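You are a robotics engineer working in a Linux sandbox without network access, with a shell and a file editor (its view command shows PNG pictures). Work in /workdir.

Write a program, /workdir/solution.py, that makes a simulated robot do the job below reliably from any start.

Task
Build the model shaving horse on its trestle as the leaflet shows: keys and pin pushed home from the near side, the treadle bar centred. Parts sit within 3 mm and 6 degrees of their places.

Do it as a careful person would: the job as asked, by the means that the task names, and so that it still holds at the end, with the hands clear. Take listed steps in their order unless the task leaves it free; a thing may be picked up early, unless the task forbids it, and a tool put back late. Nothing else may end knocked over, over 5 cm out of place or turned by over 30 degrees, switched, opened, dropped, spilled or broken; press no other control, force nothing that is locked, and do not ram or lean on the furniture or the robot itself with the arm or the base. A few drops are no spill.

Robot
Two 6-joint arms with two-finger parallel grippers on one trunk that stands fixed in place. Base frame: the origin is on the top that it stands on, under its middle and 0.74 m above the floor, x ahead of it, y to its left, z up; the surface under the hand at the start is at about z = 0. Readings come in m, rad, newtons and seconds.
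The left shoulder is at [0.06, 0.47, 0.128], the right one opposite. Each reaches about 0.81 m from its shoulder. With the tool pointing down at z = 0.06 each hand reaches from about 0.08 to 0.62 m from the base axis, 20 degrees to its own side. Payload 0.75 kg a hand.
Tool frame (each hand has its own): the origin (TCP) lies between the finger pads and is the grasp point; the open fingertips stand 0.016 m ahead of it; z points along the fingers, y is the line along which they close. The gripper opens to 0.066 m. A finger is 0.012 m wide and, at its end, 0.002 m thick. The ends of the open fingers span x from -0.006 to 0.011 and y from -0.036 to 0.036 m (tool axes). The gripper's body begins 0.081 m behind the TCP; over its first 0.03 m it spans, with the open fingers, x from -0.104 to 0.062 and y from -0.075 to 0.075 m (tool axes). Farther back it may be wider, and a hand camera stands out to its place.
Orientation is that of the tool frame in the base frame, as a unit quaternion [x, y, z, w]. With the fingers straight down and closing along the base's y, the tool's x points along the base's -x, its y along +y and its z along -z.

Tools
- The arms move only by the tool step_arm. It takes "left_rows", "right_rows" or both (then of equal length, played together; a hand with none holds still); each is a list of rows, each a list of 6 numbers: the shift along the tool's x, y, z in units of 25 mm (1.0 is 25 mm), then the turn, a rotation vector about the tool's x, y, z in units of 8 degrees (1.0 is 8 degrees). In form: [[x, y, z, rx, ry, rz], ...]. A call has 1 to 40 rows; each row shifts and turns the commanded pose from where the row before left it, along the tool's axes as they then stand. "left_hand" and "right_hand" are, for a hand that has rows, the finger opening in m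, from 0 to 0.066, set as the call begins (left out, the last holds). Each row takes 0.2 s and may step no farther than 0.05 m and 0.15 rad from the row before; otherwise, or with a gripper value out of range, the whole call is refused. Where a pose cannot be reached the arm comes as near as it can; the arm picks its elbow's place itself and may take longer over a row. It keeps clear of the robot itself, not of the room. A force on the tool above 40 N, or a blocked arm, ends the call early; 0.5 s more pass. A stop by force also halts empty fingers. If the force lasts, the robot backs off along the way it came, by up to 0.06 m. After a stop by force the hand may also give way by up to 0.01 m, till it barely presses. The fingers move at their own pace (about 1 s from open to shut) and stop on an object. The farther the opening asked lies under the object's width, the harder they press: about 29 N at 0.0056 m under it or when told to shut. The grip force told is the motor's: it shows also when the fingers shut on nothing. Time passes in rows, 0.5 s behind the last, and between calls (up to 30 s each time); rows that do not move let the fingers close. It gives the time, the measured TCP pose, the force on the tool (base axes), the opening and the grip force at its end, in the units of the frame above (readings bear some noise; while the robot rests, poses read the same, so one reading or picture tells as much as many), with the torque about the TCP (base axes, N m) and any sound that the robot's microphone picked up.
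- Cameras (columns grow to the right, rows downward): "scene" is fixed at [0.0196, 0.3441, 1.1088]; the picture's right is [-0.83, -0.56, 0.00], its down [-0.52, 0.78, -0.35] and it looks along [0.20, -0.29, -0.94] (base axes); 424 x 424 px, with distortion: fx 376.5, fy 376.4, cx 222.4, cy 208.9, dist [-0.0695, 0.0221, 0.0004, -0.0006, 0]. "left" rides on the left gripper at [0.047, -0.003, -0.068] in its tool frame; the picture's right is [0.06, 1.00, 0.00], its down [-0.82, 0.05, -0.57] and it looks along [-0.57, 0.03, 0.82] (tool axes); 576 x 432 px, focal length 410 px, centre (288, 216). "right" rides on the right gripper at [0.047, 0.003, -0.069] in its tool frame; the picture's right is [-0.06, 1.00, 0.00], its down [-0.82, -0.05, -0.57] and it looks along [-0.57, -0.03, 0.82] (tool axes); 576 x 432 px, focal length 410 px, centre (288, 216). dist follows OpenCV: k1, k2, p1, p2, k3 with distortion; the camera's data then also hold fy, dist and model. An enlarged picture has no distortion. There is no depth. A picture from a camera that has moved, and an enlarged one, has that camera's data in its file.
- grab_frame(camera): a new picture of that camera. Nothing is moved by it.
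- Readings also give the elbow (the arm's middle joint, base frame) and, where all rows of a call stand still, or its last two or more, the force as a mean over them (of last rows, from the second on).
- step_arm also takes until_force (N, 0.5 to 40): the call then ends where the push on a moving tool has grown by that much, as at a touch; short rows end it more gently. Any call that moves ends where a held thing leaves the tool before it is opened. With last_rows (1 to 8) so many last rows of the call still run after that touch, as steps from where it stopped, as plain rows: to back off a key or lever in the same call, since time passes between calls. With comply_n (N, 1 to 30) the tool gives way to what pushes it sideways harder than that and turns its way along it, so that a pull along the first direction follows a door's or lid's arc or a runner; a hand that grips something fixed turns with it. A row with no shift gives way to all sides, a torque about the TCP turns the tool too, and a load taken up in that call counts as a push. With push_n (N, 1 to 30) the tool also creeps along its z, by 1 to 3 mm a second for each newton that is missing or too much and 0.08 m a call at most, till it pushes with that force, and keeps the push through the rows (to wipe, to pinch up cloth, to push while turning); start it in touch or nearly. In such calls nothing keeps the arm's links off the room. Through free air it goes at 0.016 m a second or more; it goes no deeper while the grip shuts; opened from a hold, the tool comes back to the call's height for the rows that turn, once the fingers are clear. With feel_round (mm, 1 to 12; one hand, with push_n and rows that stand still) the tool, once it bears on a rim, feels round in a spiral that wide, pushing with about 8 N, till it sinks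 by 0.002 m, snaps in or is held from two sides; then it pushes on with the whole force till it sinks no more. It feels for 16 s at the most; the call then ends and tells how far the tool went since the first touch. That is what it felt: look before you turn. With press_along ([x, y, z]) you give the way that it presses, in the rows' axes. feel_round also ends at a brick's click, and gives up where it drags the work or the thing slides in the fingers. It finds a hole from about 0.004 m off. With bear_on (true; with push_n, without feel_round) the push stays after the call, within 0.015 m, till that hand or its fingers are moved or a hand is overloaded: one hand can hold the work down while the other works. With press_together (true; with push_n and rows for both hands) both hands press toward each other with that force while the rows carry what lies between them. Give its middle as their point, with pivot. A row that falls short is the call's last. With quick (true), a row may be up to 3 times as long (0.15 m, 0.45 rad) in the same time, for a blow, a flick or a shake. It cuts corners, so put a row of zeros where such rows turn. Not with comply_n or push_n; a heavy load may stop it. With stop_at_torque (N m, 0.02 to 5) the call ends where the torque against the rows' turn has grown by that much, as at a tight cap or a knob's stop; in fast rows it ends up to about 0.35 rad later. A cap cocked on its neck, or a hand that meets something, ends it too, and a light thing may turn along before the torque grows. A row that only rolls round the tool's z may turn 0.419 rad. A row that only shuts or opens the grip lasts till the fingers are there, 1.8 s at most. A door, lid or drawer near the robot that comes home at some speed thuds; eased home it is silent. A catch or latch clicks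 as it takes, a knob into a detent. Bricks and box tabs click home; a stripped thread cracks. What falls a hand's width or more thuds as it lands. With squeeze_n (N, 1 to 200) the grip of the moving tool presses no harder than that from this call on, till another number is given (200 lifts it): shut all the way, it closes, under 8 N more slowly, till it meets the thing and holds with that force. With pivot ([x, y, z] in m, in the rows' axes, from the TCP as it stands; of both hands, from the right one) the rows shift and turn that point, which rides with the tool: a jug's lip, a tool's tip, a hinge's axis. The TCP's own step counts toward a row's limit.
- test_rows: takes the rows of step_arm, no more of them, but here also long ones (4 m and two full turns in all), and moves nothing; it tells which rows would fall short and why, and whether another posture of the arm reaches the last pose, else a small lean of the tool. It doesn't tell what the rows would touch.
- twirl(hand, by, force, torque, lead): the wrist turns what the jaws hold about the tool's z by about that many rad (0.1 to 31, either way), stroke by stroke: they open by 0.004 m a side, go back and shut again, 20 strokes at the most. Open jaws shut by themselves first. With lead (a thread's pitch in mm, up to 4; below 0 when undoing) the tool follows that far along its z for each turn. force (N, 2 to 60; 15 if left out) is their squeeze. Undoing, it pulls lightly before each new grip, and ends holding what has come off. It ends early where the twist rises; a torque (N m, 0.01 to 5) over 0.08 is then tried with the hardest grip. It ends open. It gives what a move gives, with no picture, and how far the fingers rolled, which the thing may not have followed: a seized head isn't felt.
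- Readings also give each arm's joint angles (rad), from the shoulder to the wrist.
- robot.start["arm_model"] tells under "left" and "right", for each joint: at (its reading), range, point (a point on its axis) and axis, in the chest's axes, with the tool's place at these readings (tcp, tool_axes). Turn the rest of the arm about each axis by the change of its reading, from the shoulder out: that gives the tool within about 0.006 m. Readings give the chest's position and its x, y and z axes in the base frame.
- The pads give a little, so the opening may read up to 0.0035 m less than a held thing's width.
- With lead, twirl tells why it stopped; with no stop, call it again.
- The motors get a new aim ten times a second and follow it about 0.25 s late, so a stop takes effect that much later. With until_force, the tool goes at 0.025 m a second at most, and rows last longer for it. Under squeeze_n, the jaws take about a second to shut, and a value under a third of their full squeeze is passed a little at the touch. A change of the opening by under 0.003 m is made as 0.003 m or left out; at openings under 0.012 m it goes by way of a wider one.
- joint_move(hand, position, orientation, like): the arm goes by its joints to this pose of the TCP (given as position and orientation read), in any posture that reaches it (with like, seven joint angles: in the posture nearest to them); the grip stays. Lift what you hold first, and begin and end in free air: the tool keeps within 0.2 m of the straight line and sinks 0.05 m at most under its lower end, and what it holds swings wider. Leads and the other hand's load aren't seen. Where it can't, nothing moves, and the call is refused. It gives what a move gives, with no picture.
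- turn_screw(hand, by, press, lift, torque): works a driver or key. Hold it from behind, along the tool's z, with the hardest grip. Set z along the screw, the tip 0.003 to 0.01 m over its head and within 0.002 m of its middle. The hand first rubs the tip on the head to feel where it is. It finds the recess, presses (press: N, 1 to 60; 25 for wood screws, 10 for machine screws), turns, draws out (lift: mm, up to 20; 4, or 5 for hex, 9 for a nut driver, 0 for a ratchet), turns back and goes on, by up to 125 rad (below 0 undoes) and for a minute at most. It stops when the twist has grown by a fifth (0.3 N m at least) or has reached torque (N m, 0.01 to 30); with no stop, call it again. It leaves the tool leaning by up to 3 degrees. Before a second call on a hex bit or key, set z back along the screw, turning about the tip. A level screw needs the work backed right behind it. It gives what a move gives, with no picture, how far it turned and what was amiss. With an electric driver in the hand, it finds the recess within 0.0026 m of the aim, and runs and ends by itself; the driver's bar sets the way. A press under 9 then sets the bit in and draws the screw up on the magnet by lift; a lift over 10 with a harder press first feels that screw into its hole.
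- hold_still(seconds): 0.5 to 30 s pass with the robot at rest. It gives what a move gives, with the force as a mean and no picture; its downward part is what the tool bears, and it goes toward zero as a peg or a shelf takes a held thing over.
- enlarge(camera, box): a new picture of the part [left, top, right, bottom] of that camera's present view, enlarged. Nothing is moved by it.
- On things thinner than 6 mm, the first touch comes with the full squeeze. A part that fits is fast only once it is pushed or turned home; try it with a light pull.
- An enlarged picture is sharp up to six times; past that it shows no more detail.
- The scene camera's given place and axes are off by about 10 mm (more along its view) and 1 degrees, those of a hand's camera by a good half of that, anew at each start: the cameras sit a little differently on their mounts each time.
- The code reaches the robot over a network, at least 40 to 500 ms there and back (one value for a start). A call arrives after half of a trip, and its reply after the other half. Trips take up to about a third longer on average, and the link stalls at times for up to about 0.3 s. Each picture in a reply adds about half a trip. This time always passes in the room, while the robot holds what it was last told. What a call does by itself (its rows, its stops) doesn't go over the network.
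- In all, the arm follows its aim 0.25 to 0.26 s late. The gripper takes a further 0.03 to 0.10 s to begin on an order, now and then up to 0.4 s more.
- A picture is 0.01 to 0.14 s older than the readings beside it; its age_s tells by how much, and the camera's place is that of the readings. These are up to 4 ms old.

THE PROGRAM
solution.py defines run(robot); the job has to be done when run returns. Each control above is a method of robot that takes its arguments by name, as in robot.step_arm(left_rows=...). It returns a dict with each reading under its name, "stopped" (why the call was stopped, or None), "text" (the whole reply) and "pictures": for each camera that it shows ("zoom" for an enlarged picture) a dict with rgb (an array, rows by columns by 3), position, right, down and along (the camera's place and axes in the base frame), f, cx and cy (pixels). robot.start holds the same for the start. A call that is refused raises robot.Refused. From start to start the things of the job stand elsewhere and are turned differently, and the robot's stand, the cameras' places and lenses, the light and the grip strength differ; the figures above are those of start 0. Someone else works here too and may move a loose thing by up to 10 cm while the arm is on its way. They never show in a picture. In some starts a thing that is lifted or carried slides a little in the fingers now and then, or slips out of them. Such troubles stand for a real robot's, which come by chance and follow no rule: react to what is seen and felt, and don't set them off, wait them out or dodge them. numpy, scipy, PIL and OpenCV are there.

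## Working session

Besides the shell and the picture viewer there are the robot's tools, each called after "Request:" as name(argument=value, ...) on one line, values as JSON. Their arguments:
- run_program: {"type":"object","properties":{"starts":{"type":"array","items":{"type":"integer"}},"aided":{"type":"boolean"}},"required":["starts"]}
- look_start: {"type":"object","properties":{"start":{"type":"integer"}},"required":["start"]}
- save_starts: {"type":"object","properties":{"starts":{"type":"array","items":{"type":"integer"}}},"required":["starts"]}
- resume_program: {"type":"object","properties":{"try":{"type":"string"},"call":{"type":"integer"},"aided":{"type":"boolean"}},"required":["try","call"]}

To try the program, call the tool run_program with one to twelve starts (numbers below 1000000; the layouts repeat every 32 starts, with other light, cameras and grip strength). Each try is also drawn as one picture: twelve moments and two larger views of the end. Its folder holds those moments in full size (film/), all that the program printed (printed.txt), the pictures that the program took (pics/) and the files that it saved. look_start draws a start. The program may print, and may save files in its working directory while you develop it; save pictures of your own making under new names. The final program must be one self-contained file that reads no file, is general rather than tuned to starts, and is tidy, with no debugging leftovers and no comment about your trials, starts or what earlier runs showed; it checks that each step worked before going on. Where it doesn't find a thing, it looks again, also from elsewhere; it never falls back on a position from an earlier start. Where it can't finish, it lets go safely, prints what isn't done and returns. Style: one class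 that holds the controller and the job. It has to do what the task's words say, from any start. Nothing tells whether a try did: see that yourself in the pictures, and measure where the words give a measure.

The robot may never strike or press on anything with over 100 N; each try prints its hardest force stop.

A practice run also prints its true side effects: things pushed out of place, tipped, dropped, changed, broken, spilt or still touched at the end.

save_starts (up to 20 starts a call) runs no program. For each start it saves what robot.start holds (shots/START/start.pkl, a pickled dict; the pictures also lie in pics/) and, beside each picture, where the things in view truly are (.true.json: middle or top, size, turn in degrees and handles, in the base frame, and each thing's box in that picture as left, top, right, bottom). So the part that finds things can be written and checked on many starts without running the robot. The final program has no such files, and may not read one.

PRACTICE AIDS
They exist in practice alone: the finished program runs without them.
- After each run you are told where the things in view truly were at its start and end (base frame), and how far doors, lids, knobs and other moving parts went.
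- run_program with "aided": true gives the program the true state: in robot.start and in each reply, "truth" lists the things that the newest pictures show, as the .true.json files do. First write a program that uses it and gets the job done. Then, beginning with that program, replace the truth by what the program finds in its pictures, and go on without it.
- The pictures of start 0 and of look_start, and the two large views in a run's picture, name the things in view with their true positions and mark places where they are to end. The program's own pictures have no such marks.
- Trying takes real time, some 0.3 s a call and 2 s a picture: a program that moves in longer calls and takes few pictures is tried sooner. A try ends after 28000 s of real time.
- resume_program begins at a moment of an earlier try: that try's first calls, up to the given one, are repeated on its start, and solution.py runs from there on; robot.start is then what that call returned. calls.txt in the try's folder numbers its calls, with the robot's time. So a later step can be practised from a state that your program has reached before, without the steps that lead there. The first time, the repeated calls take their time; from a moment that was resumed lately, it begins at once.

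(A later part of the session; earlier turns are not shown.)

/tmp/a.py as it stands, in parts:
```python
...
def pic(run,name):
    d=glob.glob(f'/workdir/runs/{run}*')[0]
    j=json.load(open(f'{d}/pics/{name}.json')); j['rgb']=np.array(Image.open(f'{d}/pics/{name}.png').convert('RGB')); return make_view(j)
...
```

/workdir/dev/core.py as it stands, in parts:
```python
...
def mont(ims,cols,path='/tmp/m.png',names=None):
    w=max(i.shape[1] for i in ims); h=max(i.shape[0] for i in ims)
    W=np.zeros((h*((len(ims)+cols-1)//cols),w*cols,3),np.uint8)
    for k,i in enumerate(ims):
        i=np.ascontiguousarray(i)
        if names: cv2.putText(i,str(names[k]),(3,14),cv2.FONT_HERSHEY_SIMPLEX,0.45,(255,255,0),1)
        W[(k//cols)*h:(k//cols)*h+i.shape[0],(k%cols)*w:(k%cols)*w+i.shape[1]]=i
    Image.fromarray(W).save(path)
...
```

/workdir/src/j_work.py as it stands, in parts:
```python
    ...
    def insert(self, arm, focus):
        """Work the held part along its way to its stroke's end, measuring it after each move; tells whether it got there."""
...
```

View /tmp/m.png

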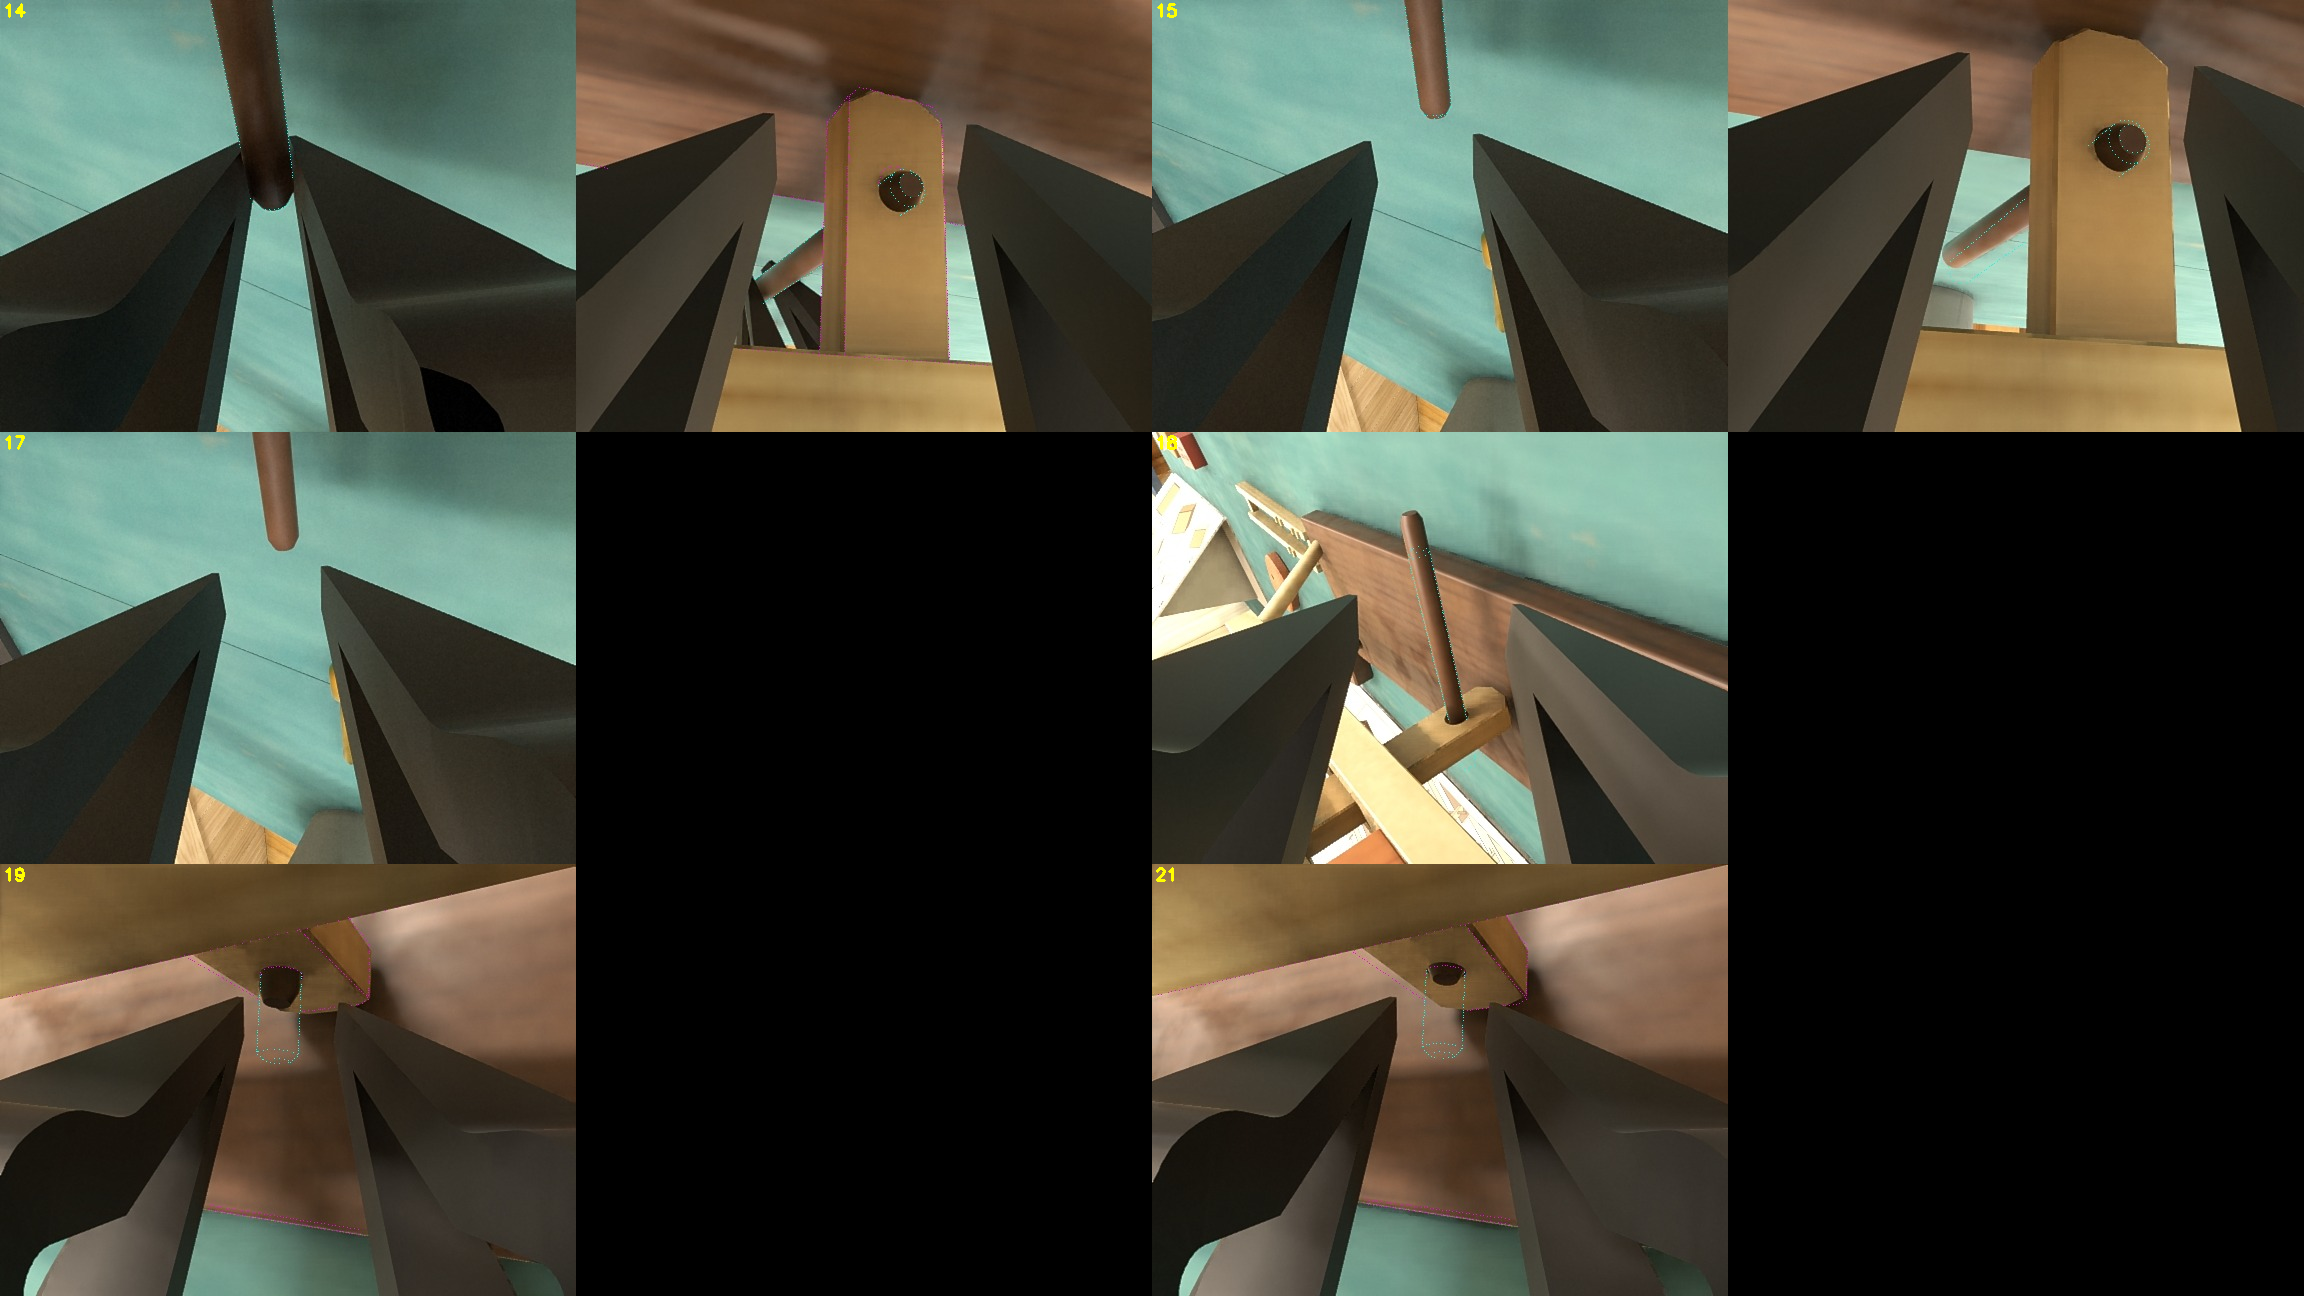

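```bash
cd /workdir && python - <<'E'
import cv2,numpy as np
ims=[cv2.resize(cv2.imread(f'runs/030_start3/ov/{n:03d}_all.jpg')[60:380,576+150:576+420],None,fx=1.6,fy=1.6) for n in (7,8,10,12)]
cv2.imwrite('/tmp/m.png',np.concatenate(ims,1))
E
cat src/c_vision.py
```

```text
# ---------------------------------------------------------------- pictures

def lens_of(picture):
    return dict(focal=picture['f'], centre=np.array([picture['cx'], picture['cy']]) - 0.5,
                size=np.array(np.shape(picture['rgb'])[1::-1]))


def make_view(picture):
    """A hand camera's picture, with the camera's pose as given."""
    rgb = np.asarray(picture['rgb'])
    axes = Rotation.from_matrix(np.c_[picture['right'], picture['down'], picture['along']]).as_matrix()
    return Record(rgb=rgb, tone=cv2.GaussianBlur(np.sqrt(rgb.astype(np.float32) + 8), (0, 0), 0.7), **lens_of(picture),
                  frame=pose(picture['position'], axes), blockers=[], balls=None, freedoms=())


def project(view, points):
    """Pixels and depths of points."""
    local = (points - view.frame[:3, 3]) @ view.frame[:3, :3]
    depth = np.maximum(local[..., 2], 0.005)
    return local[..., :2] / depth[..., None] * view.focal + view.centre, depth


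def point_at(view, pixels, height):
    """Where the rays of pixels meet the level plane at a height."""
    rays = (pixels - view.centre) / view.focal @ view.frame[:3, :2].T + view.frame[:3, 2]
    return view.frame[:3, 3] + rays * (height - view.frame[2, 3]) / np.minimum(rays[..., 2:], -0.05)


def in_picture(view, pixels, margin=3):
    return np.all((pixels >= margin) & (pixels < view.size - 1 - margin), axis=-1)


def lookup(image, pixels):
    pixels = pixels.astype(np.float32)
    return cv2.remap(image, pixels[..., 0], pixels[..., 1], cv2.INTER_LINEAR, borderMode=cv2.BORDER_REPLICATE)


def in_sight(eye, points, centres, radii):
    """Which points no ball hides from the eye."""
    lengths = np.linalg.norm(points - eye, axis=1)[:, None]
    along = unit(points - eye) @ (centres - eye).T
    nearest = np.clip(along, 0, lengths)
    return np.all(np.sum((centres - eye) ** 2, 1) - 2 * along * nearest + nearest ** 2 > radii ** 2, 1)


def visible_edges(view, model, frame, others=(), pitch=4.0):
    """Samples of the edges that a model shows in a view, with their normals in the picture."""
    eye = view.frame[:3, 3]
    sight = place(inverse(frame), eye) - model.points
    facing = np.einsum('nkj,nj->nk', model.normals, sight) > 0
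    outline = facing[:, 0] != facing[:, 1]
    density = np.linalg.norm(np.cross(model.tangents, sight), axis=1) / np.sum(sight ** 2, 1)
    index = np.flatnonzero((outline | (facing.all(1) & model.sharp))
                           & (model.rank < density * view.focal * model.spacing / pitch))
    points = place(frame, model.points[index])
    pixels, depth = project(view, points)
    keep = in_picture(view, pixels) & (depth > 0.03)
    for other, other_frame in [(model, frame), *others, *view.blockers]:
        keep[keep] = thickness(other, other_frame, eye, points[keep]) < 0.3 * MM
    if view.balls:
        keep[keep] = in_sight(eye, points[keep], *view.balls)
    index, points, pixels = index[keep], points[keep], pixels[keep]
    along = unit(project(view, points + model.tangents[index] @ frame[:3, :3].T * 0.1 * MM)[0] - pixels)
    return Record(local=model.points[index], pixels=pixels, across=np.c_[-along[:, 1], along[:, 0]],
                  weight=np.where(outline[index], 1.0, 0.5))


def edge_peaks(view, edges, reach, count=4):
    """Offsets and strengths of the strongest picture edges across each sample."""
    steps = np.arange(-reach - 2, reach + 3)
    line = edges.pixels[:, None] + edges.across[:, None] * steps[:, None]
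    along = edges.across[:, None, ::-1] * [1.5, -1.5]
    profile = sum(lookup(view.tone, line + side * along) for side in (-1, 0, 1)) / 3
    slope = np.linalg.norm(profile[:, 2:] - profile[:, :-2], axis=2)
    before, here, after = slope[:, :-2], slope[:, 1:-1], slope[:, 2:]
    strength = np.where((here >= before) & (here > after), here, 0)
    offset = steps[2:-2] + np.clip(0.5 * (before - after) / np.minimum(before - 2 * here + after, -1e-6), -0.5, 0.5)
    best = np.argsort(-strength, 1)[:, :count]
    strength = np.maximum(np.take_along_axis(strength, best, 1) - 0.12, 0)
    return np.take_along_axis(offset, best, 1), strength ** 2 / (strength ** 2 + 0.35 ** 2)


def mouth_excess(view, face):
    """By how much, in width and height together, a key hole's mouth in the middle of a face is larger than the hole."""
    excess = 0.0
    for across, along, size in ((X, Z, KEY_HOLE[0]), (Z, X, KEY_HOLE[1])):
        steps = np.arange(-size / 2 - 2.6, size / 2 + 2.6, 0.1)
        points = (steps[:, None, None] * across + np.linspace(-3, 3, 40)[:, None] * along) * MM
        profile = lookup(view.tone, project(view, place(face, points))[0]).mean(1)
        slope = np.linalg.norm(profile[4:] - profile[:-4], axis=1)
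        edges = steps[3:-3][(slope[1:-1] > 0.25) & (slope[1:-1] >= np.maximum(slope[:-2], slope[2:]))]
        excess += edges.max(initial=size / 2) - edges.min(initial=-size / 2) - size
    return excess * MM


def edge_shifts(view, frame, edges):
    """Where samples are, how far each has moved across its edge, and how a shift moves it further."""
    points = place(frame, edges.local)
    pixels, depth = project(view, points)
    slant = np.sum(edges.across * (pixels - view.centre), 1) / view.focal
    pull = np.c_[edges.across, -slant] @ view.frame[:3, :3].T * (view.focal / depth)[:, None]
    return points, np.sum((pixels - edges.pixels) * edges.across, 1), pull


def freedom(centre, shift, angle, axes=np.eye(3)):
    """A way in which poses may be off: spreads of shifts along, and of turns about, axes through a centre."""
    return Record(centre=np.array(centre), basis=block_diag(axes * shift, axes * angle))


def moved(frame, freedom, amounts):
    """A pose moved within a freedom by so many of its spreads."""
    twist = freedom.basis @ amounts
    return pose(freedom.centre + twist[:3], turn(twist[3:])) @ shifted(frame, -freedom.centre)


def body(model, frame, *freedoms):
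    return Record(model=model, frame=frame, freedoms=freedoms)


def changed(record, **fields):
    return Record(**{**vars(record), **fields})


def fit(views, bodies, others=(), reach=10, start=None):
    """Move bodies and cameras, within their freedoms, till the bodies' edges lie on the pictures' edges.

    Gives the bodies' poses, the moved views, each freedom's covariance, and for each view and body
    how many edge samples are in sight and how many of them found an edge.
    """
    freedoms = list({id(each): each for item in [*views, *bodies] for each in item.freedoms}.values())
    slots = {id(each): slice(6 * k, 6 * k + 6) for k, each in enumerate(freedoms)}
    amounts, spread = np.zeros(6 * len(freedoms)) if start is None else start, reach / 2

    def now(item):
        frame = item.frame
        for each in reversed(item.freedoms):
            frame = moved(frame, each, amounts[slots[id(each)]])
        return frame

    while True:
        last, pairs = spread < 1.0, []
        hits, totals = np.zeros((2, len(views), len(bodies)))
        solids = [(item.model, now(item)) for item in bodies]
        for (v, view), k in itertools.product(enumerate(views), range(len(bodies))):
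            view = changed(view, frame=now(view))
            edges = visible_edges(view, *solids[k], [*others, *solids[:k], *solids[k + 1:]])
            if len(edges.local):
                pairs.append((v, k, edges) + edge_peaks(view, edges, int(2 * spread) + 2))
        for _ in range(5):
            information, push = np.eye(len(amounts)), -amounts
            cameras, frames = [changed(view, frame=now(view)) for view in views], [now(item) for item in bodies]
            for v, k, edges, offsets, strengths in pairs:
                points, shifts, pull = edge_shifts(cameras[v], frames[k], edges)
                rows = np.zeros((len(points), len(amounts)))
                for sign, item in ((1, bodies[k]), (-1, views[v])):
                    for each in item.freedoms:
                        rows[:, slots[id(each)]] += sign * np.c_[pull, np.cross(points - each.centre, pull)] @ each.basis
                misses = offsets - shifts[:, None]
                likely = strengths * np.exp(-0.5 * (misses / spread) ** 2)
                likely *= edges.weight[:, None] / (likely.sum(1, keepdims=True) + 0.25) * 0.3 / spread ** 2
                information += rows.T @ (rows * likely.sum(1)[:, None])
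                push = push + rows.T @ np.sum(likely * misses, 1)
                hits[v, k] = edges.weight @ np.max(strengths * np.exp(-0.5 * (misses / 1.2) ** 2), 1)
                totals[v, k] = edges.weight.sum()
            amounts = amounts + np.linalg.solve(information, push)
            spread = max(0.8, spread * 0.87)
        if last:
            covariance = inverse(information)
            share = hits.sum() / max(totals.sum(), 5)
            return Record(frames=[now(item) for item in bodies], views=[changed(view, frame=now(view)) for view in views],
                          covariances=[each.basis @ covariance[slots[id(each)], slots[id(each)]] @ each.basis.T
                                       for each in freedoms],
                          amounts=amounts, hits=hits, shares=hits.sum(0) / np.maximum(totals.sum(0), 5), share=share,
                          merit=hits.sum() * share - 0.25 * amounts @ amounts)


def best_fit(views, bodies, others=(), reach=10, tries=1, enough=1.0):
    """The best of several fits that begin at poses strewn within the freedoms, or the first that is good enough."""
    random, best = np.random.default_rng(1), fit(views, bodies, others, reach)
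    for attempt in range(1, tries):
        if best.share >= enough:
            break
        start = best.amounts * (attempt % 2) + random.uniform(0.2, 1.2) * random.normal(size=len(best.amounts))
        best = max(best, fit(views, bodies, others, reach, start), key=lambda result: result.merit)
    return best
```

View /tmp/m.png

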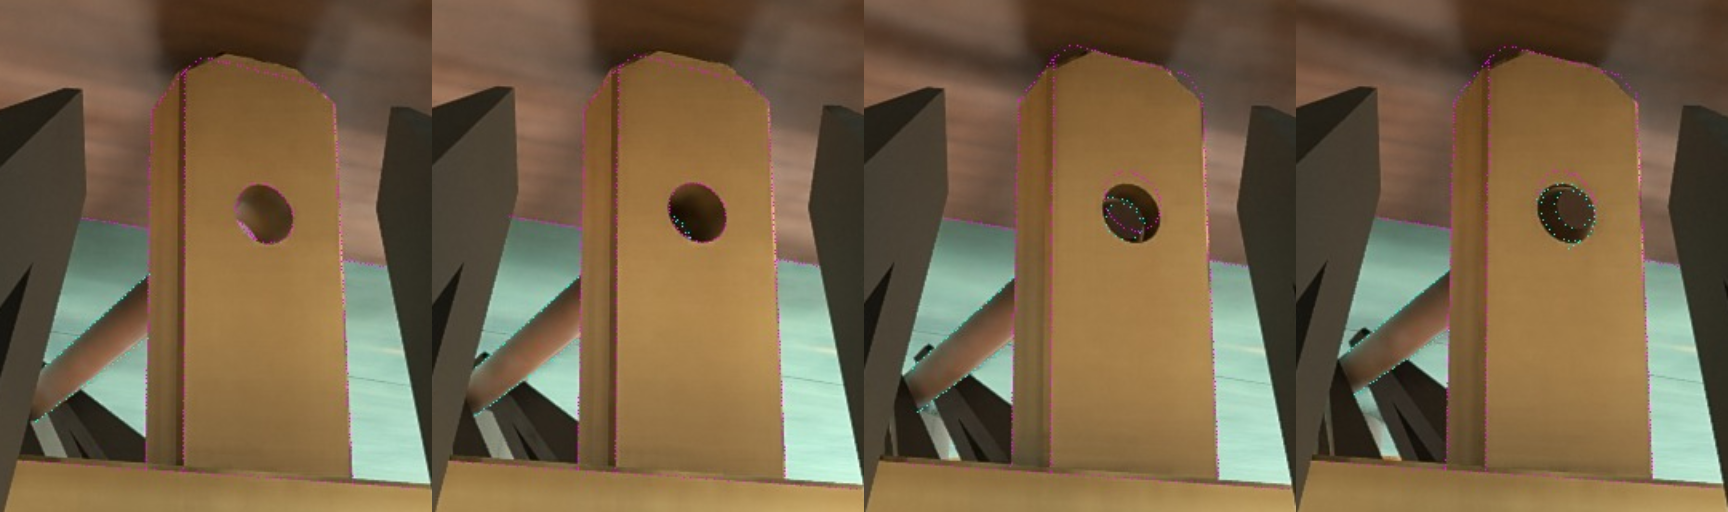

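```bash
cd /workdir && cat dev/shape.py | head -70; cat /tmp/a.py; cat dev/core.py; python - <<'E'
import pickle
for r,n in(('029',782),('030',838)):
    for t in pickle.load(open(f'runs/{r}_start3/truth{n}.pkl','rb')): print(r,{k:v for k,v in t.items()})
E
sed -n 110,232p src/a_geometry.py
```

```text
from core import *
def rod(a,b,d,stuff,corners=12):
    a=np.array(a,float);b=np.array(b,float)
    return loft([(a[2],circle(d,a[0],a[1],corners)),(b[2],circle(d,b[0],b[1],corners))],stuff)
def multi(views,model,T,n=25,st=0.006,sr=2*DEG,reach=14,seed=0,others=(),pix=True):
    rng=np.random.default_rng(seed); best=None
    eye=views[0].frame[:3,3]
    for i in range(n):
        k=0.8 if i else 0
        T0=pose(eye+rng.normal(size=3)*st*k,turn(rng.normal(size=3)*sr*k))@shifted(T,-eye)
        r=fit(views[:1],[body(model,T0,freedom(eye,st,sr),freedom(place(T0,model.middle),0,sr))],others,reach)
        sc=r.hits[0,0]*r.shares[0]
        if best is None or sc>best[0]: best=(sc,r.frames[0])
    r=fit(views,[body(model,best[1],freedom(eye,st,sr),freedom(place(best[1],model.middle),0,sr))],others,6)
    return r.frames[0],r.shares[0]
def edge_rows(v,T,e):
    p,s,pull=edge_shifts(v,T,e); return s,np.c_[pull,np.cross(p-T[:3,3],pull)]
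def shapefit(make,P,free,data,iters=4,prior=3.0):
    """data: list of [views,T]"""
    P=dict(P); P0=dict(P)
    for it in range(iters):
        m=make(P)
        E=np.concatenate([piece_edges(p) for p in m.pieces])
        cnt=np.maximum(1,np.linalg.norm(E[:,1]-E[:,0],axis=1)//m.spacing).astype(int)
        sh=np.concatenate([(np.arange(n)+.5)/n for n in cnt])[:,None]
        D=[]
        for k in free:
            Q=dict(P);Q[k]+=0.01
            E2=np.repeat(np.concatenate([piece_edges(p) for p in make(Q).pieces]),cnt,0)
            D.append((E2[:,0]+sh*(E2[:,1]-E2[:,0])-m.points)/0.01)
        D=np.array(D)
        key={p.tobytes():i for i,p in enumerate(m.points)}
        n=len(free); N=n+6*len(data); H=np.zeros((N,N)); g=np.zeros(N)
        H[:n,:n]+=np.eye(n)/prior**2; g[:n]+=np.array([P0[k]-P[k] for k in free])/prior**2
        for j,d in enumerate(data):
            sl=np.r_[np.arange(n),n+6*j+np.arange(6)]
            H[sl[n:],sl[n:]]+=np.r_[[1/0.01**2]*3,[1/0.03**2]*3]
            for v in d[0]:
                e=visible_edges(v,m,d[1],pitch=2.5)
                if not len(e.local): continue
                spread=max(0.9,3*0.7**it)
                off,stg=edge_peaks(v,e,int(2*spread)+2)
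                _,rows=edge_rows(v,d[1],e)
                idx=[key[p.tobytes()] for p in e.local]
                Js=np.einsum('knj,nj->nk',D[:,idx]@d[1][:3,:3].T,rows[:,:3])
                J=np.c_[Js,rows]
                L=stg*np.exp(-.5*(off/spread)**2); L*=e.weight[:,None]/(L.sum(1,keepdims=True)+.25)
                H[np.ix_(sl,sl)]+=J.T@(J*L.sum(1)[:,None]); g[sl]+=J.T@np.sum(L*off,1)
        x=np.linalg.solve(H,g)*1.3
        for k,dx in zip(free,x): P[k]+=dx
        for j,d in enumerate(data): d[1]=nudged(d[1],x[n+6*j:n+6*j+6])
    sd=np.sqrt(np.diag(np.linalg.inv(H)))
    print('  '.join(f'{k}={P[k]:.2f}({s:.2f})' for k,s in zip(free,sd)))
    return P
def pnp(view,obj,px):
    K=np.array([[view.focal,0,view.centre[0]],[0,view.focal,view.centre[1]],[0,0,1]])
    ok,r,t=cv2.solvePnP(np.array(obj,float)*MM,np.array(px,float),K,None,flags=cv2.SOLVEPNP_SQPNP)
    return view.frame@pose(t.ravel(),turn(r.ravel()))
import sys; sys.path.insert(0,'/workdir/dev')
from core import *
def pic(run,name):
    d=glob.glob(f'/workdir/runs/{run}*')[0]
    j=json.load(open(f'{d}/pics/{name}.json')); j['rgb']=np.array(Image.open(f'{d}/pics/{name}.png').convert('RGB')); return make_view(j)
if __name__=='__main__':
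    ims=[]
    for n in ('685_zoom','736_zoom'):
        v=pic('024',n); F=flat_pose(0.447,0.31,-90*DEG,0.008)
        p=place(F,[0,0,0.176])
        # coarse align
        px=project(v,p)[0]; ray=unit(v.frame[:3,:3]@np.r_[(np.array([293,203])-v.centre)/v.focal,1]); d=np.linalg.norm(p-v.frame[:3,3])
        F=shifted(F,v.frame[:3,3]+ray*d-p); p=place(F,[0,0,0.176])
        for a in LEVER.alike:
            r=best_fit([v],[body(LEVER.model,F@a,freedom(p,6*MM,3*DEG))],(),24,12)
            print(n,r.merit,r.share,r.hits)
            ims.append(overlay(v,[(LEVER.model,r.frames[0])],2)[:,300:850])
    mont(ims,4)
import glob,pickle,json,sys,time
_src=''.join(open(f).read() for f in sorted(glob.glob('/workdir/src/*.py')))
exec(compile(_src,'solution_all','exec'))
open('/tmp/solution_all','w').write(_src)
np.set_printoptions(precision=4,suppress=True,linewidth=200)
from PIL import Image
def overlay(view,items,scale=1,pitch=2.5,crop=None):
    im=cv2.resize(view.rgb,None,fx=scale,fy=scale,interpolation=cv2.INTER_CUBIC) if scale!=1 else view.rgb.copy()
    for i,(m,f) in enumerate(items):
        e=visible_edges(view,m,f,[x for j,x in enumerate(items) if j!=i],pitch=pitch)
        for p,w in zip(e.pixels,e.weight):
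            q=np.round((p+0.5)*scale-0.5).astype(int)
            im[q[1],q[0]]=(0,255,255) if w==1 else (255,0,255)
            if scale>1: im[q[1]:q[1]+2,q[0]:q[0]+2]=im[q[1],q[0]]
    return im
def mont(ims,cols,path='/tmp/m.png',names=None):
    w=max(i.shape[1] for i in ims); h=max(i.shape[0] for i in ims)
    W=np.zeros((h*((len(ims)+cols-1)//cols),w*cols,3),np.uint8)
    for k,i in enumerate(ims):
        i=np.ascontiguousarray(i)
        if names: cv2.putText(i,str(names[k]),(3,14),cv2.FONT_HERSHEY_SIMPLEX,0.45,(255,255,0),1)
        W[(k//cols)*h:(k//cols)*h+i.shape[0],(k%cols)*w:(k%cols)*w+i.shape[1]]=i
    Image.fromarray(W).save(path)
def shots(run):
    return {s['name']:s for s in pickle.load(open(glob.glob(f'/workdir/runs/{run}*/shots.pkl')[0],'rb'))}
def plot(series,w=300,h=240,title='',line=False):
    """series: list of (x,y,colour)"""
    im=np.full((h,w,3),255,np.uint8)
    xs=np.concatenate([np.ravel(s[0]) for s in series]); ys=np.concatenate([np.ravel(s[1]) for s in series])
    x0,x1,y0,y1=xs.min(),xs.max()+1e-9,ys.min(),ys.max()+1e-9
    f=lambda x,y:(int(40+(x-x0)/(x1-x0)*(w-50)),int(h-20-(y-y0)/(y1-y0)*(h-40)))
    if y0<0<y1: cv2.line(im,f(x0,0),f(x1,0),(200,200,200))
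    if x0<0<x1: cv2.line(im,f(0,y0),f(0,y1),(200,200,200))
    for x,y,c in series:
        P=[f(a,b) for a,b in zip(x,y)]
        for p in P: cv2.circle(im,p,2,c,-1)
        if line:
            for p,q in zip(P,P[1:]): cv2.line(im,p,q,c)
    for t,p in ((f'{y1:.3g}',(0,24)),(f'{y0:.3g}',(0,h-20)),(f'{x0:.3g}',(35,h-5)),(f'{x1:.3g}',(w-45,h-5)),(title,(60,12))): cv2.putText(im,t,p,0,0.38,(0,0,0))
    return im
029 {'name': 'model trestle', 'centre': [0.343, 0.025, 0.064], 'size': [0.41, 0.13, 0.128], 'yaw': -84.0, 'tilt': 0, 'foot_top_z': [0.0, 0.128]}
029 {'name': 'cherry riser', 'centre': [0.327, 0.179, 0.136], 'size': [0.03, 0.042, 0.09], 'yaw': -84.0, 'tilt': 0, 'foot_top_z': [0.091, 0.181]}
029 {'name': 'cherry riser', 'centre': [0.334, 0.119, 0.136], 'size': [0.03, 0.042, 0.09], 'yaw': -84.0, 'tilt': 0, 'foot_top_z': [0.091, 0.181]}
029 {'name': 'slotted bridge', 'centre': [0.337, 0.095, 0.147], 'size': [0.22, 0.044, 0.02], 'yaw': -83.0, 'tilt': 1, 'foot_top_z': [0.135, 0.159]}
029 {'name': 'maple lever', 'centre': [0.34, 0.06, 0.116], 'size': [0.026, 0.014, 0.195], 'yaw': -84.0, 'tilt': 1, 'foot_top_z': [0.018, 0.214]}
029 {'name': 'walnut horse head', 'centre': [0.466, -0.236, 0.011], 'size': [0.066, 0.048, 0.022], 'yaw': 19.0, 'tilt': 0, 'foot_top_z': [0.0, 0.022]}
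029 {'name': 'brass pivot pin', 'centre': [0.337, 0.059, 0.146], 'size': [0.014, 0.014, 0.073], 'yaw': -83.0, 'tilt': 89, 'foot_top_z': [0.136, 0.157]}
029 {'name': 'walnut treadle bar', 'centre': [0.347, -0.279, 0.016], 'size': [0.009, 0.009, 0.12], 'yaw': -91.0, 'tilt': 90, 'foot_top_z': [0.012, 0.021]}
029 {'name': 'tapered walnut key', 'centre': [0.318, 0.178, 0.163], 'size': [0.008, 0.056, 0.015], 'yaw': -83.0, 'tilt': 5, 'foot_top_z': [0.154, 0.173]}
029 {'name': 'tapered walnut key', 'centre': [0.334, 0.119, 0.162], 'size': [0.008, 0.056, 0.015], 'yaw': -83.0, 'tilt': 5, 'foot_top_z': [0.152, 0.172]}
029 {'name': 'tapered walnut key', 'centre': [0.521, 0.487, 0.005], 'size': [0.008, 0.056, 0.015], 'yaw': 157.0, 'tilt': 5, 'foot_top_z': [-0.005, 0.015]}
029 {'name': 'cherry seat board', 'centre': [0.456, -0.433, 0.007], 'size': [0.058, 0.092, 0.014], 'yaw': -127.0, 'tilt': 0, 'foot_top_z': [0.0, 0.014]}
029 {'name': 'green leather seat pad', 'centre': [0.232, 0.323, 0.008], 'size': [0.054, 0.084, 0.015], 'yaw': -16.0, 'tilt': 0, 'foot_top_z': [0.0, 0.015]}
029 {'name': 'slotted block', 'centre': [0.446, 0.37, 0.012], 'size': [0.18, 0.07, 0.024], 'yaw': -90.0, 'tilt': 0, 'foot_top_z': [0.0, 0.024]}
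029 {'name': 'leaflet', 'centre': [0.637, -0.144, 0.133], 'size': [0.42, 0.193, 0.265], 'yaw': -91.0, 'tilt': 0, 'foot_top_z': [0.0, 0.265]}
029 {'name': 'pin rest', 'centre': [0.347, -0.321, 0.007], 'size': [0.2, 0.04, 0.015], 'yaw': -91.0, 'tilt': 0, 'foot_top_z': [0.0, 0.015]}
030 {'name': 'model trestle', 'centre': [0.345, 0.025, 0.064], 'size': [0.41, 0.13, 0.128], 'yaw': -84.0, 'tilt': 0, 'foot_top_z': [0.0, 0.128]}
030 {'name': 'cherry riser', 'centre': [0.329, 0.179, 0.136], 'size': [0.03, 0.042, 0.09], 'yaw': -84.0, 'tilt': 0, 'foot_top_z': [0.091, 0.181]}
030 {'name': 'cherry riser', 'centre': [0.335, 0.119, 0.136], 'size': [0.03, 0.042, 0.09], 'yaw': -84.0, 'tilt': 1, 'foot_top_z': [0.091, 0.181]}
030 {'name': 'slotted bridge', 'centre': [0.337, 0.094, 0.147], 'size': [0.22, 0.044, 0.02], 'yaw': -84.0, 'tilt': 1, 'foot_top_z': [0.134, 0.16]}
030 {'name': 'maple lever', 'centre': [0.341, 0.057, 0.116], 'size': [0.026, 0.014, 0.195], 'yaw': -84.0, 'tilt': 1, 'foot_top_z': [0.018, 0.213]}
030 {'name': 'walnut horse head', 'centre': [0.466, -0.236, 0.011], 'size': [0.066, 0.048, 0.022], 'yaw': 19.0, 'tilt': 0, 'foot_top_z': [0.0, 0.022]}
030 {'name': 'brass pivot pin', 'centre': [0.135, 0.032, 0.006], 'size': [0.014, 0.014, 0.073], 'yaw': -100.0, 'tilt': 94, 'foot_top_z': [-0.005, 0.017]}
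030 {'name': 'walnut treadle bar', 'centre': [0.296, 0.053, 0.041], 'size': [0.009, 0.009, 0.12], 'yaw': 96.0, 'tilt': 94, 'foot_top_z': [0.032, 0.051]}
030 {'name': 'tapered walnut key', 'centre': [0.317, 0.178, 0.164], 'size': [0.008, 0.056, 0.015], 'yaw': -84.0, 'tilt': 5, 'foot_top_z': [0.154, 0.174]}
030 {'name': 'tapered walnut key', 'centre': [0.335, 0.118, 0.162], 'size': [0.008, 0.056, 0.015], 'yaw': -84.0, 'tilt': 5, 'foot_top_z': [0.153, 0.172]}
030 {'name': 'tapered walnut key', 'centre': [0.521, 0.487, 0.005], 'size': [0.008, 0.056, 0.015], 'yaw': 157.0, 'tilt': 5, 'foot_top_z': [-0.005, 0.015]}
030 {'name': 'cherry seat board', 'centre': [0.456, -0.433, 0.007], 'size': [0.058, 0.092, 0.014], 'yaw': -127.0, 'tilt': 0, 'foot_top_z': [0.0, 0.014]}
030 {'name': 'green leather seat pad', 'centre': [0.232, 0.323, 0.008], 'size': [0.054, 0.084, 0.015], 'yaw': -16.0, 'tilt': 0, 'foot_top_z': [0.0, 0.015]}
030 {'name': 'slotted block', 'centre': [0.446, 0.37, 0.012], 'size': [0.18, 0.07, 0.024], 'yaw': -90.0, 'tilt': 0, 'foot_top_z': [0.0, 0.024]}
030 {'name': 'pin rest', 'centre': [0.346, -0.322, 0.007], 'size': [0.2, 0.04, 0.015], 'yaw': -91.0, 'tilt': 0, 'foot_top_z': [0.0, 0.015]}
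030 {'name': 'paint carton', 'centre': [0.319, -0.655, 0.01], 'size': [0.075, 0.042, 0.02], 'yaw': -86.0, 'tilt': 0, 'foot_top_z': [0.0, 0.02]}

def circle(diameter, x=0.0, y=0.0, corners=16):
    angles = np.arange(corners) * 2 * np.pi / corners
    return np.c_[np.cos(angles), np.sin(angles)] * diameter / 2 + [x, y]


def inset(outline, by):
    """A convex, anticlockwise outline with all its sides moved inward."""
    along = unit(np.roll(outline, -1, 0) - outline)
    inward = np.c_[-along[:, 1], along[:, 0]]
    before = np.roll(inward, 1, 0)
    return outline + by * (inward + before) / (1 + np.sum(inward * before, 1))[:, None]


def superellipse(width, depth, corners=24):
    rim = circle(2, corners=corners).round(9)
    return np.sign(rim) * np.abs(rim) ** 0.6 * [width / 2, depth / 2]


def loft(sections, stuff=None, axis='z'):
    """A piece through (height, outline) sections; with no stuff it is a hole.

    Along y, outlines are drawn in x and z.
    """
    rings = np.array([np.c_[outline, np.full(len(outline), height)] for height, outline in sections]) * MM
    if axis == 'y':
        rings = rings[:, ::-1][:, :, [0, 2, 1]]
    return Record(rings=rings, stuff=stuff)


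def prism(outline, low, high, stuff=None, chamfers=(0, 0), axis='z'):
    """A straight piece with chamfered ends; a hole's chamfers widen it."""
    sections = [(low + chamfers[0], outline), (high - chamfers[1], outline)]
    side = 1 if stuff else -1
    if chamfers[0]:
        sections.insert(0, (low, inset(outline, side * chamfers[0])))
    if chamfers[1]:
        sections.append((high, inset(outline, side * chamfers[1])))
    return loft(sections, stuff, axis)


def bore(outline, near, far, sink=0.0):
    """A hole along y, countersunk at its near end."""
    return prism(outline, near, far, None, (sink, 0), 'y')


def piece_edges(piece):
    """The edges of a piece, as their two ends and the normals of the two faces beside them."""
    rings = piece.rings
    after = np.roll(rings, -1, 1)
    sides = unit(np.cross(after[1:] - rings[:-1], rings[1:] - after[:-1])) * (1 if piece.stuff else -1)
    caps = [np.broadcast_to(way * unit(np.cross(ring, np.roll(ring, -1, 0)).sum(0)), (1,) + ring.shape)
            for way, ring in ((-1, rings[0]), (1, rings[-1]))]
    faces = np.concatenate([caps[0], sides, caps[1]])
    around = np.stack([rings, after, faces[:-1], faces[1:]], 2)
    lengthwise = np.stack([rings[:-1], rings[1:], sides, np.roll(sides, 1, 1)], 2)
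    return np.concatenate([around.reshape(-1, 4, 3), lengthwise.reshape(-1, 4, 3)])


def bounding_planes(points):
    equations = ConvexHull(points).equations
    return equations[np.unique(equations.round(5), axis=0, return_index=True)[1]]


def solid(*pieces, spacing=0.6 * MM, steps=1):
    """A model made of convex pieces and holes, with samples along its edges and boxes that cover it in steps."""
    edges = np.concatenate([piece_edges(piece) for piece in pieces])
    counts = np.maximum(1, np.linalg.norm(edges[:, 1] - edges[:, 0], axis=1) // spacing).astype(int)
    share = np.concatenate([(np.arange(n) + 0.5) / n for n in counts])[:, None]
    edges = np.repeat(edges, counts, 0)
    cells, signs = [], []
    for piece in pieces:
        spans = [piece.rings] if piece.stuff else [piece.rings[i:i + 2] for i in range(len(piece.rings) - 1)]
        cells += [bounding_planes(span.reshape(-1, 3)) for span in spans]
        signs += [1.0 if piece.stuff else -1.0] * len(spans)
    corners = np.concatenate([piece.rings.reshape(-1, 3) for piece in pieces if piece.stuff])
    middle = (corners.min(0) + corners.max(0)) / 2
    layers = [piece.rings for piece in pieces if piece.stuff] if steps == 1 else [
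        np.linspace(*piece.rings, steps + 1)[k:k + 2] for piece in pieces for k in range(steps)]
    bounds = np.array([[rings.min((0, 1)), rings.max((0, 1))] for rings in layers])
    return Record(pieces=pieces, corners=corners, middle=middle, spacing=spacing, bounds=bounds,
                  stuffs=sorted({piece.stuff for piece in pieces} - {None}),
                  radius=np.linalg.norm(corners - middle, axis=1).max(),
                  points=edges[:, 0] + share * (edges[:, 1] - edges[:, 0]),
                  tangents=unit(edges[:, 1] - edges[:, 0]), normals=edges[:, 2:],
                  sharp=np.sum(edges[:, 2] * edges[:, 3], 1) < np.cos(35 * DEG),
                  rank=np.arange(len(edges)) * 0.6180339887 % 1,
                  planes=np.concatenate(cells), signs=np.array(signs),
                  starts=np.cumsum([0] + [len(cell) for cell in cells[:-1]]))


def thickness(model, frame, eye, points):
    """How much of a model's material lies between the eye and each point."""
    back = inverse(frame)
    eye = place(back, eye)
    rays = place(back, points) - eye
    lengths = np.linalg.norm(rays, axis=1)
    rays = rays / lengths[:, None]
    near = np.linalg.norm(np.cross(rays, model.middle - eye), axis=1) < model.radius
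    result = np.zeros(len(points))
    if near.any():
        slope = (rays[near] @ model.planes[:, :3].T).astype(np.float32)
        slope[slope == 0] = 1e-12
        reach = -(model.planes[:, :3] @ eye + model.planes[:, 3]).astype(np.float32) / slope
        enter = np.maximum.reduceat(np.where(slope < 0, reach, 0), model.starts, 1)
        leave = np.minimum.reduceat(np.where(slope > 0, reach, 9), model.starts, 1)
        chords = np.minimum(leave, lengths[near, None]) - np.maximum(enter, 0)
        result[near] = np.maximum(chords, 0) @ model.signs
    return result


def covering_balls(model):
    """Balls (x, y, z and radius) that together hold a model."""
    balls = []
    for low, high in model.bounds:
        counts = np.ceil((high - low) / np.clip((high - low).min(), 8 * MM, 0.12 * model.radius + 8 * MM) - 0.01)
        cell = (high - low) / counts
        balls += [[*low + (np.array(index) + 0.5) * cell, np.linalg.norm(cell) / 2] for index in np.ndindex(*counts.astype(int))]
    return np.array(balls)
```

```bash
cd /workdir && ./lg 028 0 9999 | grep -n -E "lever|insert|look_on|MOUTH" | head -20 | cut -c1-150; ls runs/028_start3/pics | grep png | tr '\n' ' ' | cut -c1-1500; echo; ls runs/030_start3/pics | grep png | tr '\n' ' ' | cut -c1-900; echo; ls runs/022_start3/pics | grep png | tr '\n' ' ' | cut -c1-700
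```

```text
12:626 === checkpoint 626 lever
13:626 > inspect lever:loose@[44.5 31.3 0.6]
16:631 MOUTH 3.20 eye [0.3 0.3 0.3] face [0.4 0.3 0.2] #3
18:631 plan lever:loose@[44.5 31.3 0.6] L cost 0.6 at [0. 0. 172.] z [0. -0.4 -0.9] w 14 side 1 end 0 
19:631 > pick L lever:loose@[44.5 31.3 0.6]
30:645 look_on eye [9.5 -2.3 13.5] (8s)
32:648 > insert L
76:690 < insert (39s)
84:696 check lever:started@[33.8 5.6 1.6] depth -0.6 
85:697 === checkpoint 697 lever
86:697 plan_onward lever:started@[33.7 5.9 1.6] L cost 0.5 at [0. 0. 172.] z [0. -0. -1.] w 14 side 1 end 0 
87:697 > pick L lever:started@[33.7 5.9 1.6]
100:710 look_on eye [10.3 -18.3 9.7] (11s)
102:711 > insert L
112:719 < insert 
120:725 check lever:built@[33.6 6. 1.6] depth -1.1 
140:743 look_on eye [-2.3 9.4 13.6] (8s)
142:745 > insert R
201:796 < insert False (49s)
205:800 look_on eye [-6.6 11.2 18.8] (7s)
686_zoom.png 688_zoom.png 691_left.png 695_left.png 700_left.png 703_zoom.png 707_left.png 708_zoom.png 710_left.png 711_zoom.png 713_left.png 714_zoom.png 716_left.png 717_zoom.png 719_left.png 720_zoom.png 722_left.png 723_zoom.png 726_left.png 727_zoom.png 729_left.png 730_zoom.png 732_left.png 733_zoom.png 735_left.png 736_zoom.png 738_left.png 739_zoom.png 741_left.png 742_zoom.png 744_left.png 745_zoom.png 747_left.png 748_zoom.png 753_left.png 754_zoom.png 760_left.png 763_left.png 768_left.png 770_zoom.png 771_left.png 772_zoom.png 774_left.png 775_zoom.png 777_left.png 778_zoom.png 783_left.png 784_zoom.png 788_zoom.png 791_right.png 794_right.png 801_right.png 804_zoom.png 806_right.png 807_zoom.png 809_right.png 810_zoom.png 812_right.png 813_zoom.png 815_right.png 816_zoom.png 818_right.png 819_zoom.png 821_right.png 822_zoom.png 824_right.png 825_zoom.png 827_right.png 828_zoom.png 830_right.png 831_zoom.png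 833_right.png 834_zoom.png 836_right.png 837_zoom.png 839_right.png 840_zoom.png 842_right.png 843_zoom.png 845_right.png 846_zoom.png 848_right.png 849_zoom.png 852_right.png 853_zoom.png 855_right.png 856_zoom.png 862_zoom.png 

1000_left.png 1013_left.png 1017_left.png 1029_left.png 1033_left.png 1044_left.png 1050_left.png 1061_left.png 1065_left.png 1077_left.png 1085_left.png 849_zoom.png 852_right.png 856_right.png 864_right.png 868_zoom.png 870_right.png 871_zoom.png 878_right.png 879_zoom.png 881_right.png 882_zoom.png 884_right.png 885_zoom.png 887_right.png 888_zoom.png 890_right.png 891_zoom.png 896_right.png 897_zoom.png 901_zoom.png 905_left.png 911_left.png 925_left.png 931_left.png 942_left.png 948_left.png 959_left.png 965_left.png 977_left.png 981_left.png 996_left.png 

000_left.png 000_right.png 000_scene.png 008_left.png 010_left.png 013_left.png 015_left.png 018_left.png 022_right.png 025_right.png 028_right.png 033_right.png 036_right.png 040_left.png 042_left.png 045_left.png 048_left.png 052_left.png 055_left.png 059_right.png 061_right.png 064_right.png 066_right.png 070_right.png 073_right.png 079_zoom.png 081_zoom.png 085_left.png 088_left.png 094_left.png 099_zoom.png 102_left.png 103_zoom.png 105_left.png 106_zoom.png 108_left.png 109_zoom.png 111_left.png 112_zoom.png 115_left.png 116_zoom.png 119_left.png 120_zoom.png 122_left.png 123_zoom.png 125_left.png 126_zoom.png 128_left.png 129_zoom.png 131_left.png 132_zoom.png 134_left.png 135_zoom.pn
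```

```bash
cd /workdir && cat > /tmp/b.py <<'E'
import sys; sys.path.insert(0,'/tmp')
from a import *
L=[('028',n) for n in '686_zoom 688_zoom 703_zoom 711_zoom 720_zoom 736_zoom 748_zoom 770_zoom 784_zoom 804_zoom'.split()]+[('030',n) for n in '868_zoom 901_zoom'.split()]
mont([cv2.resize(pic(*x).rgb,(432,324)) for x in L],4,names=[x[1] for x in L])
E
python /tmp/b.py
```

```text
(no output)
```

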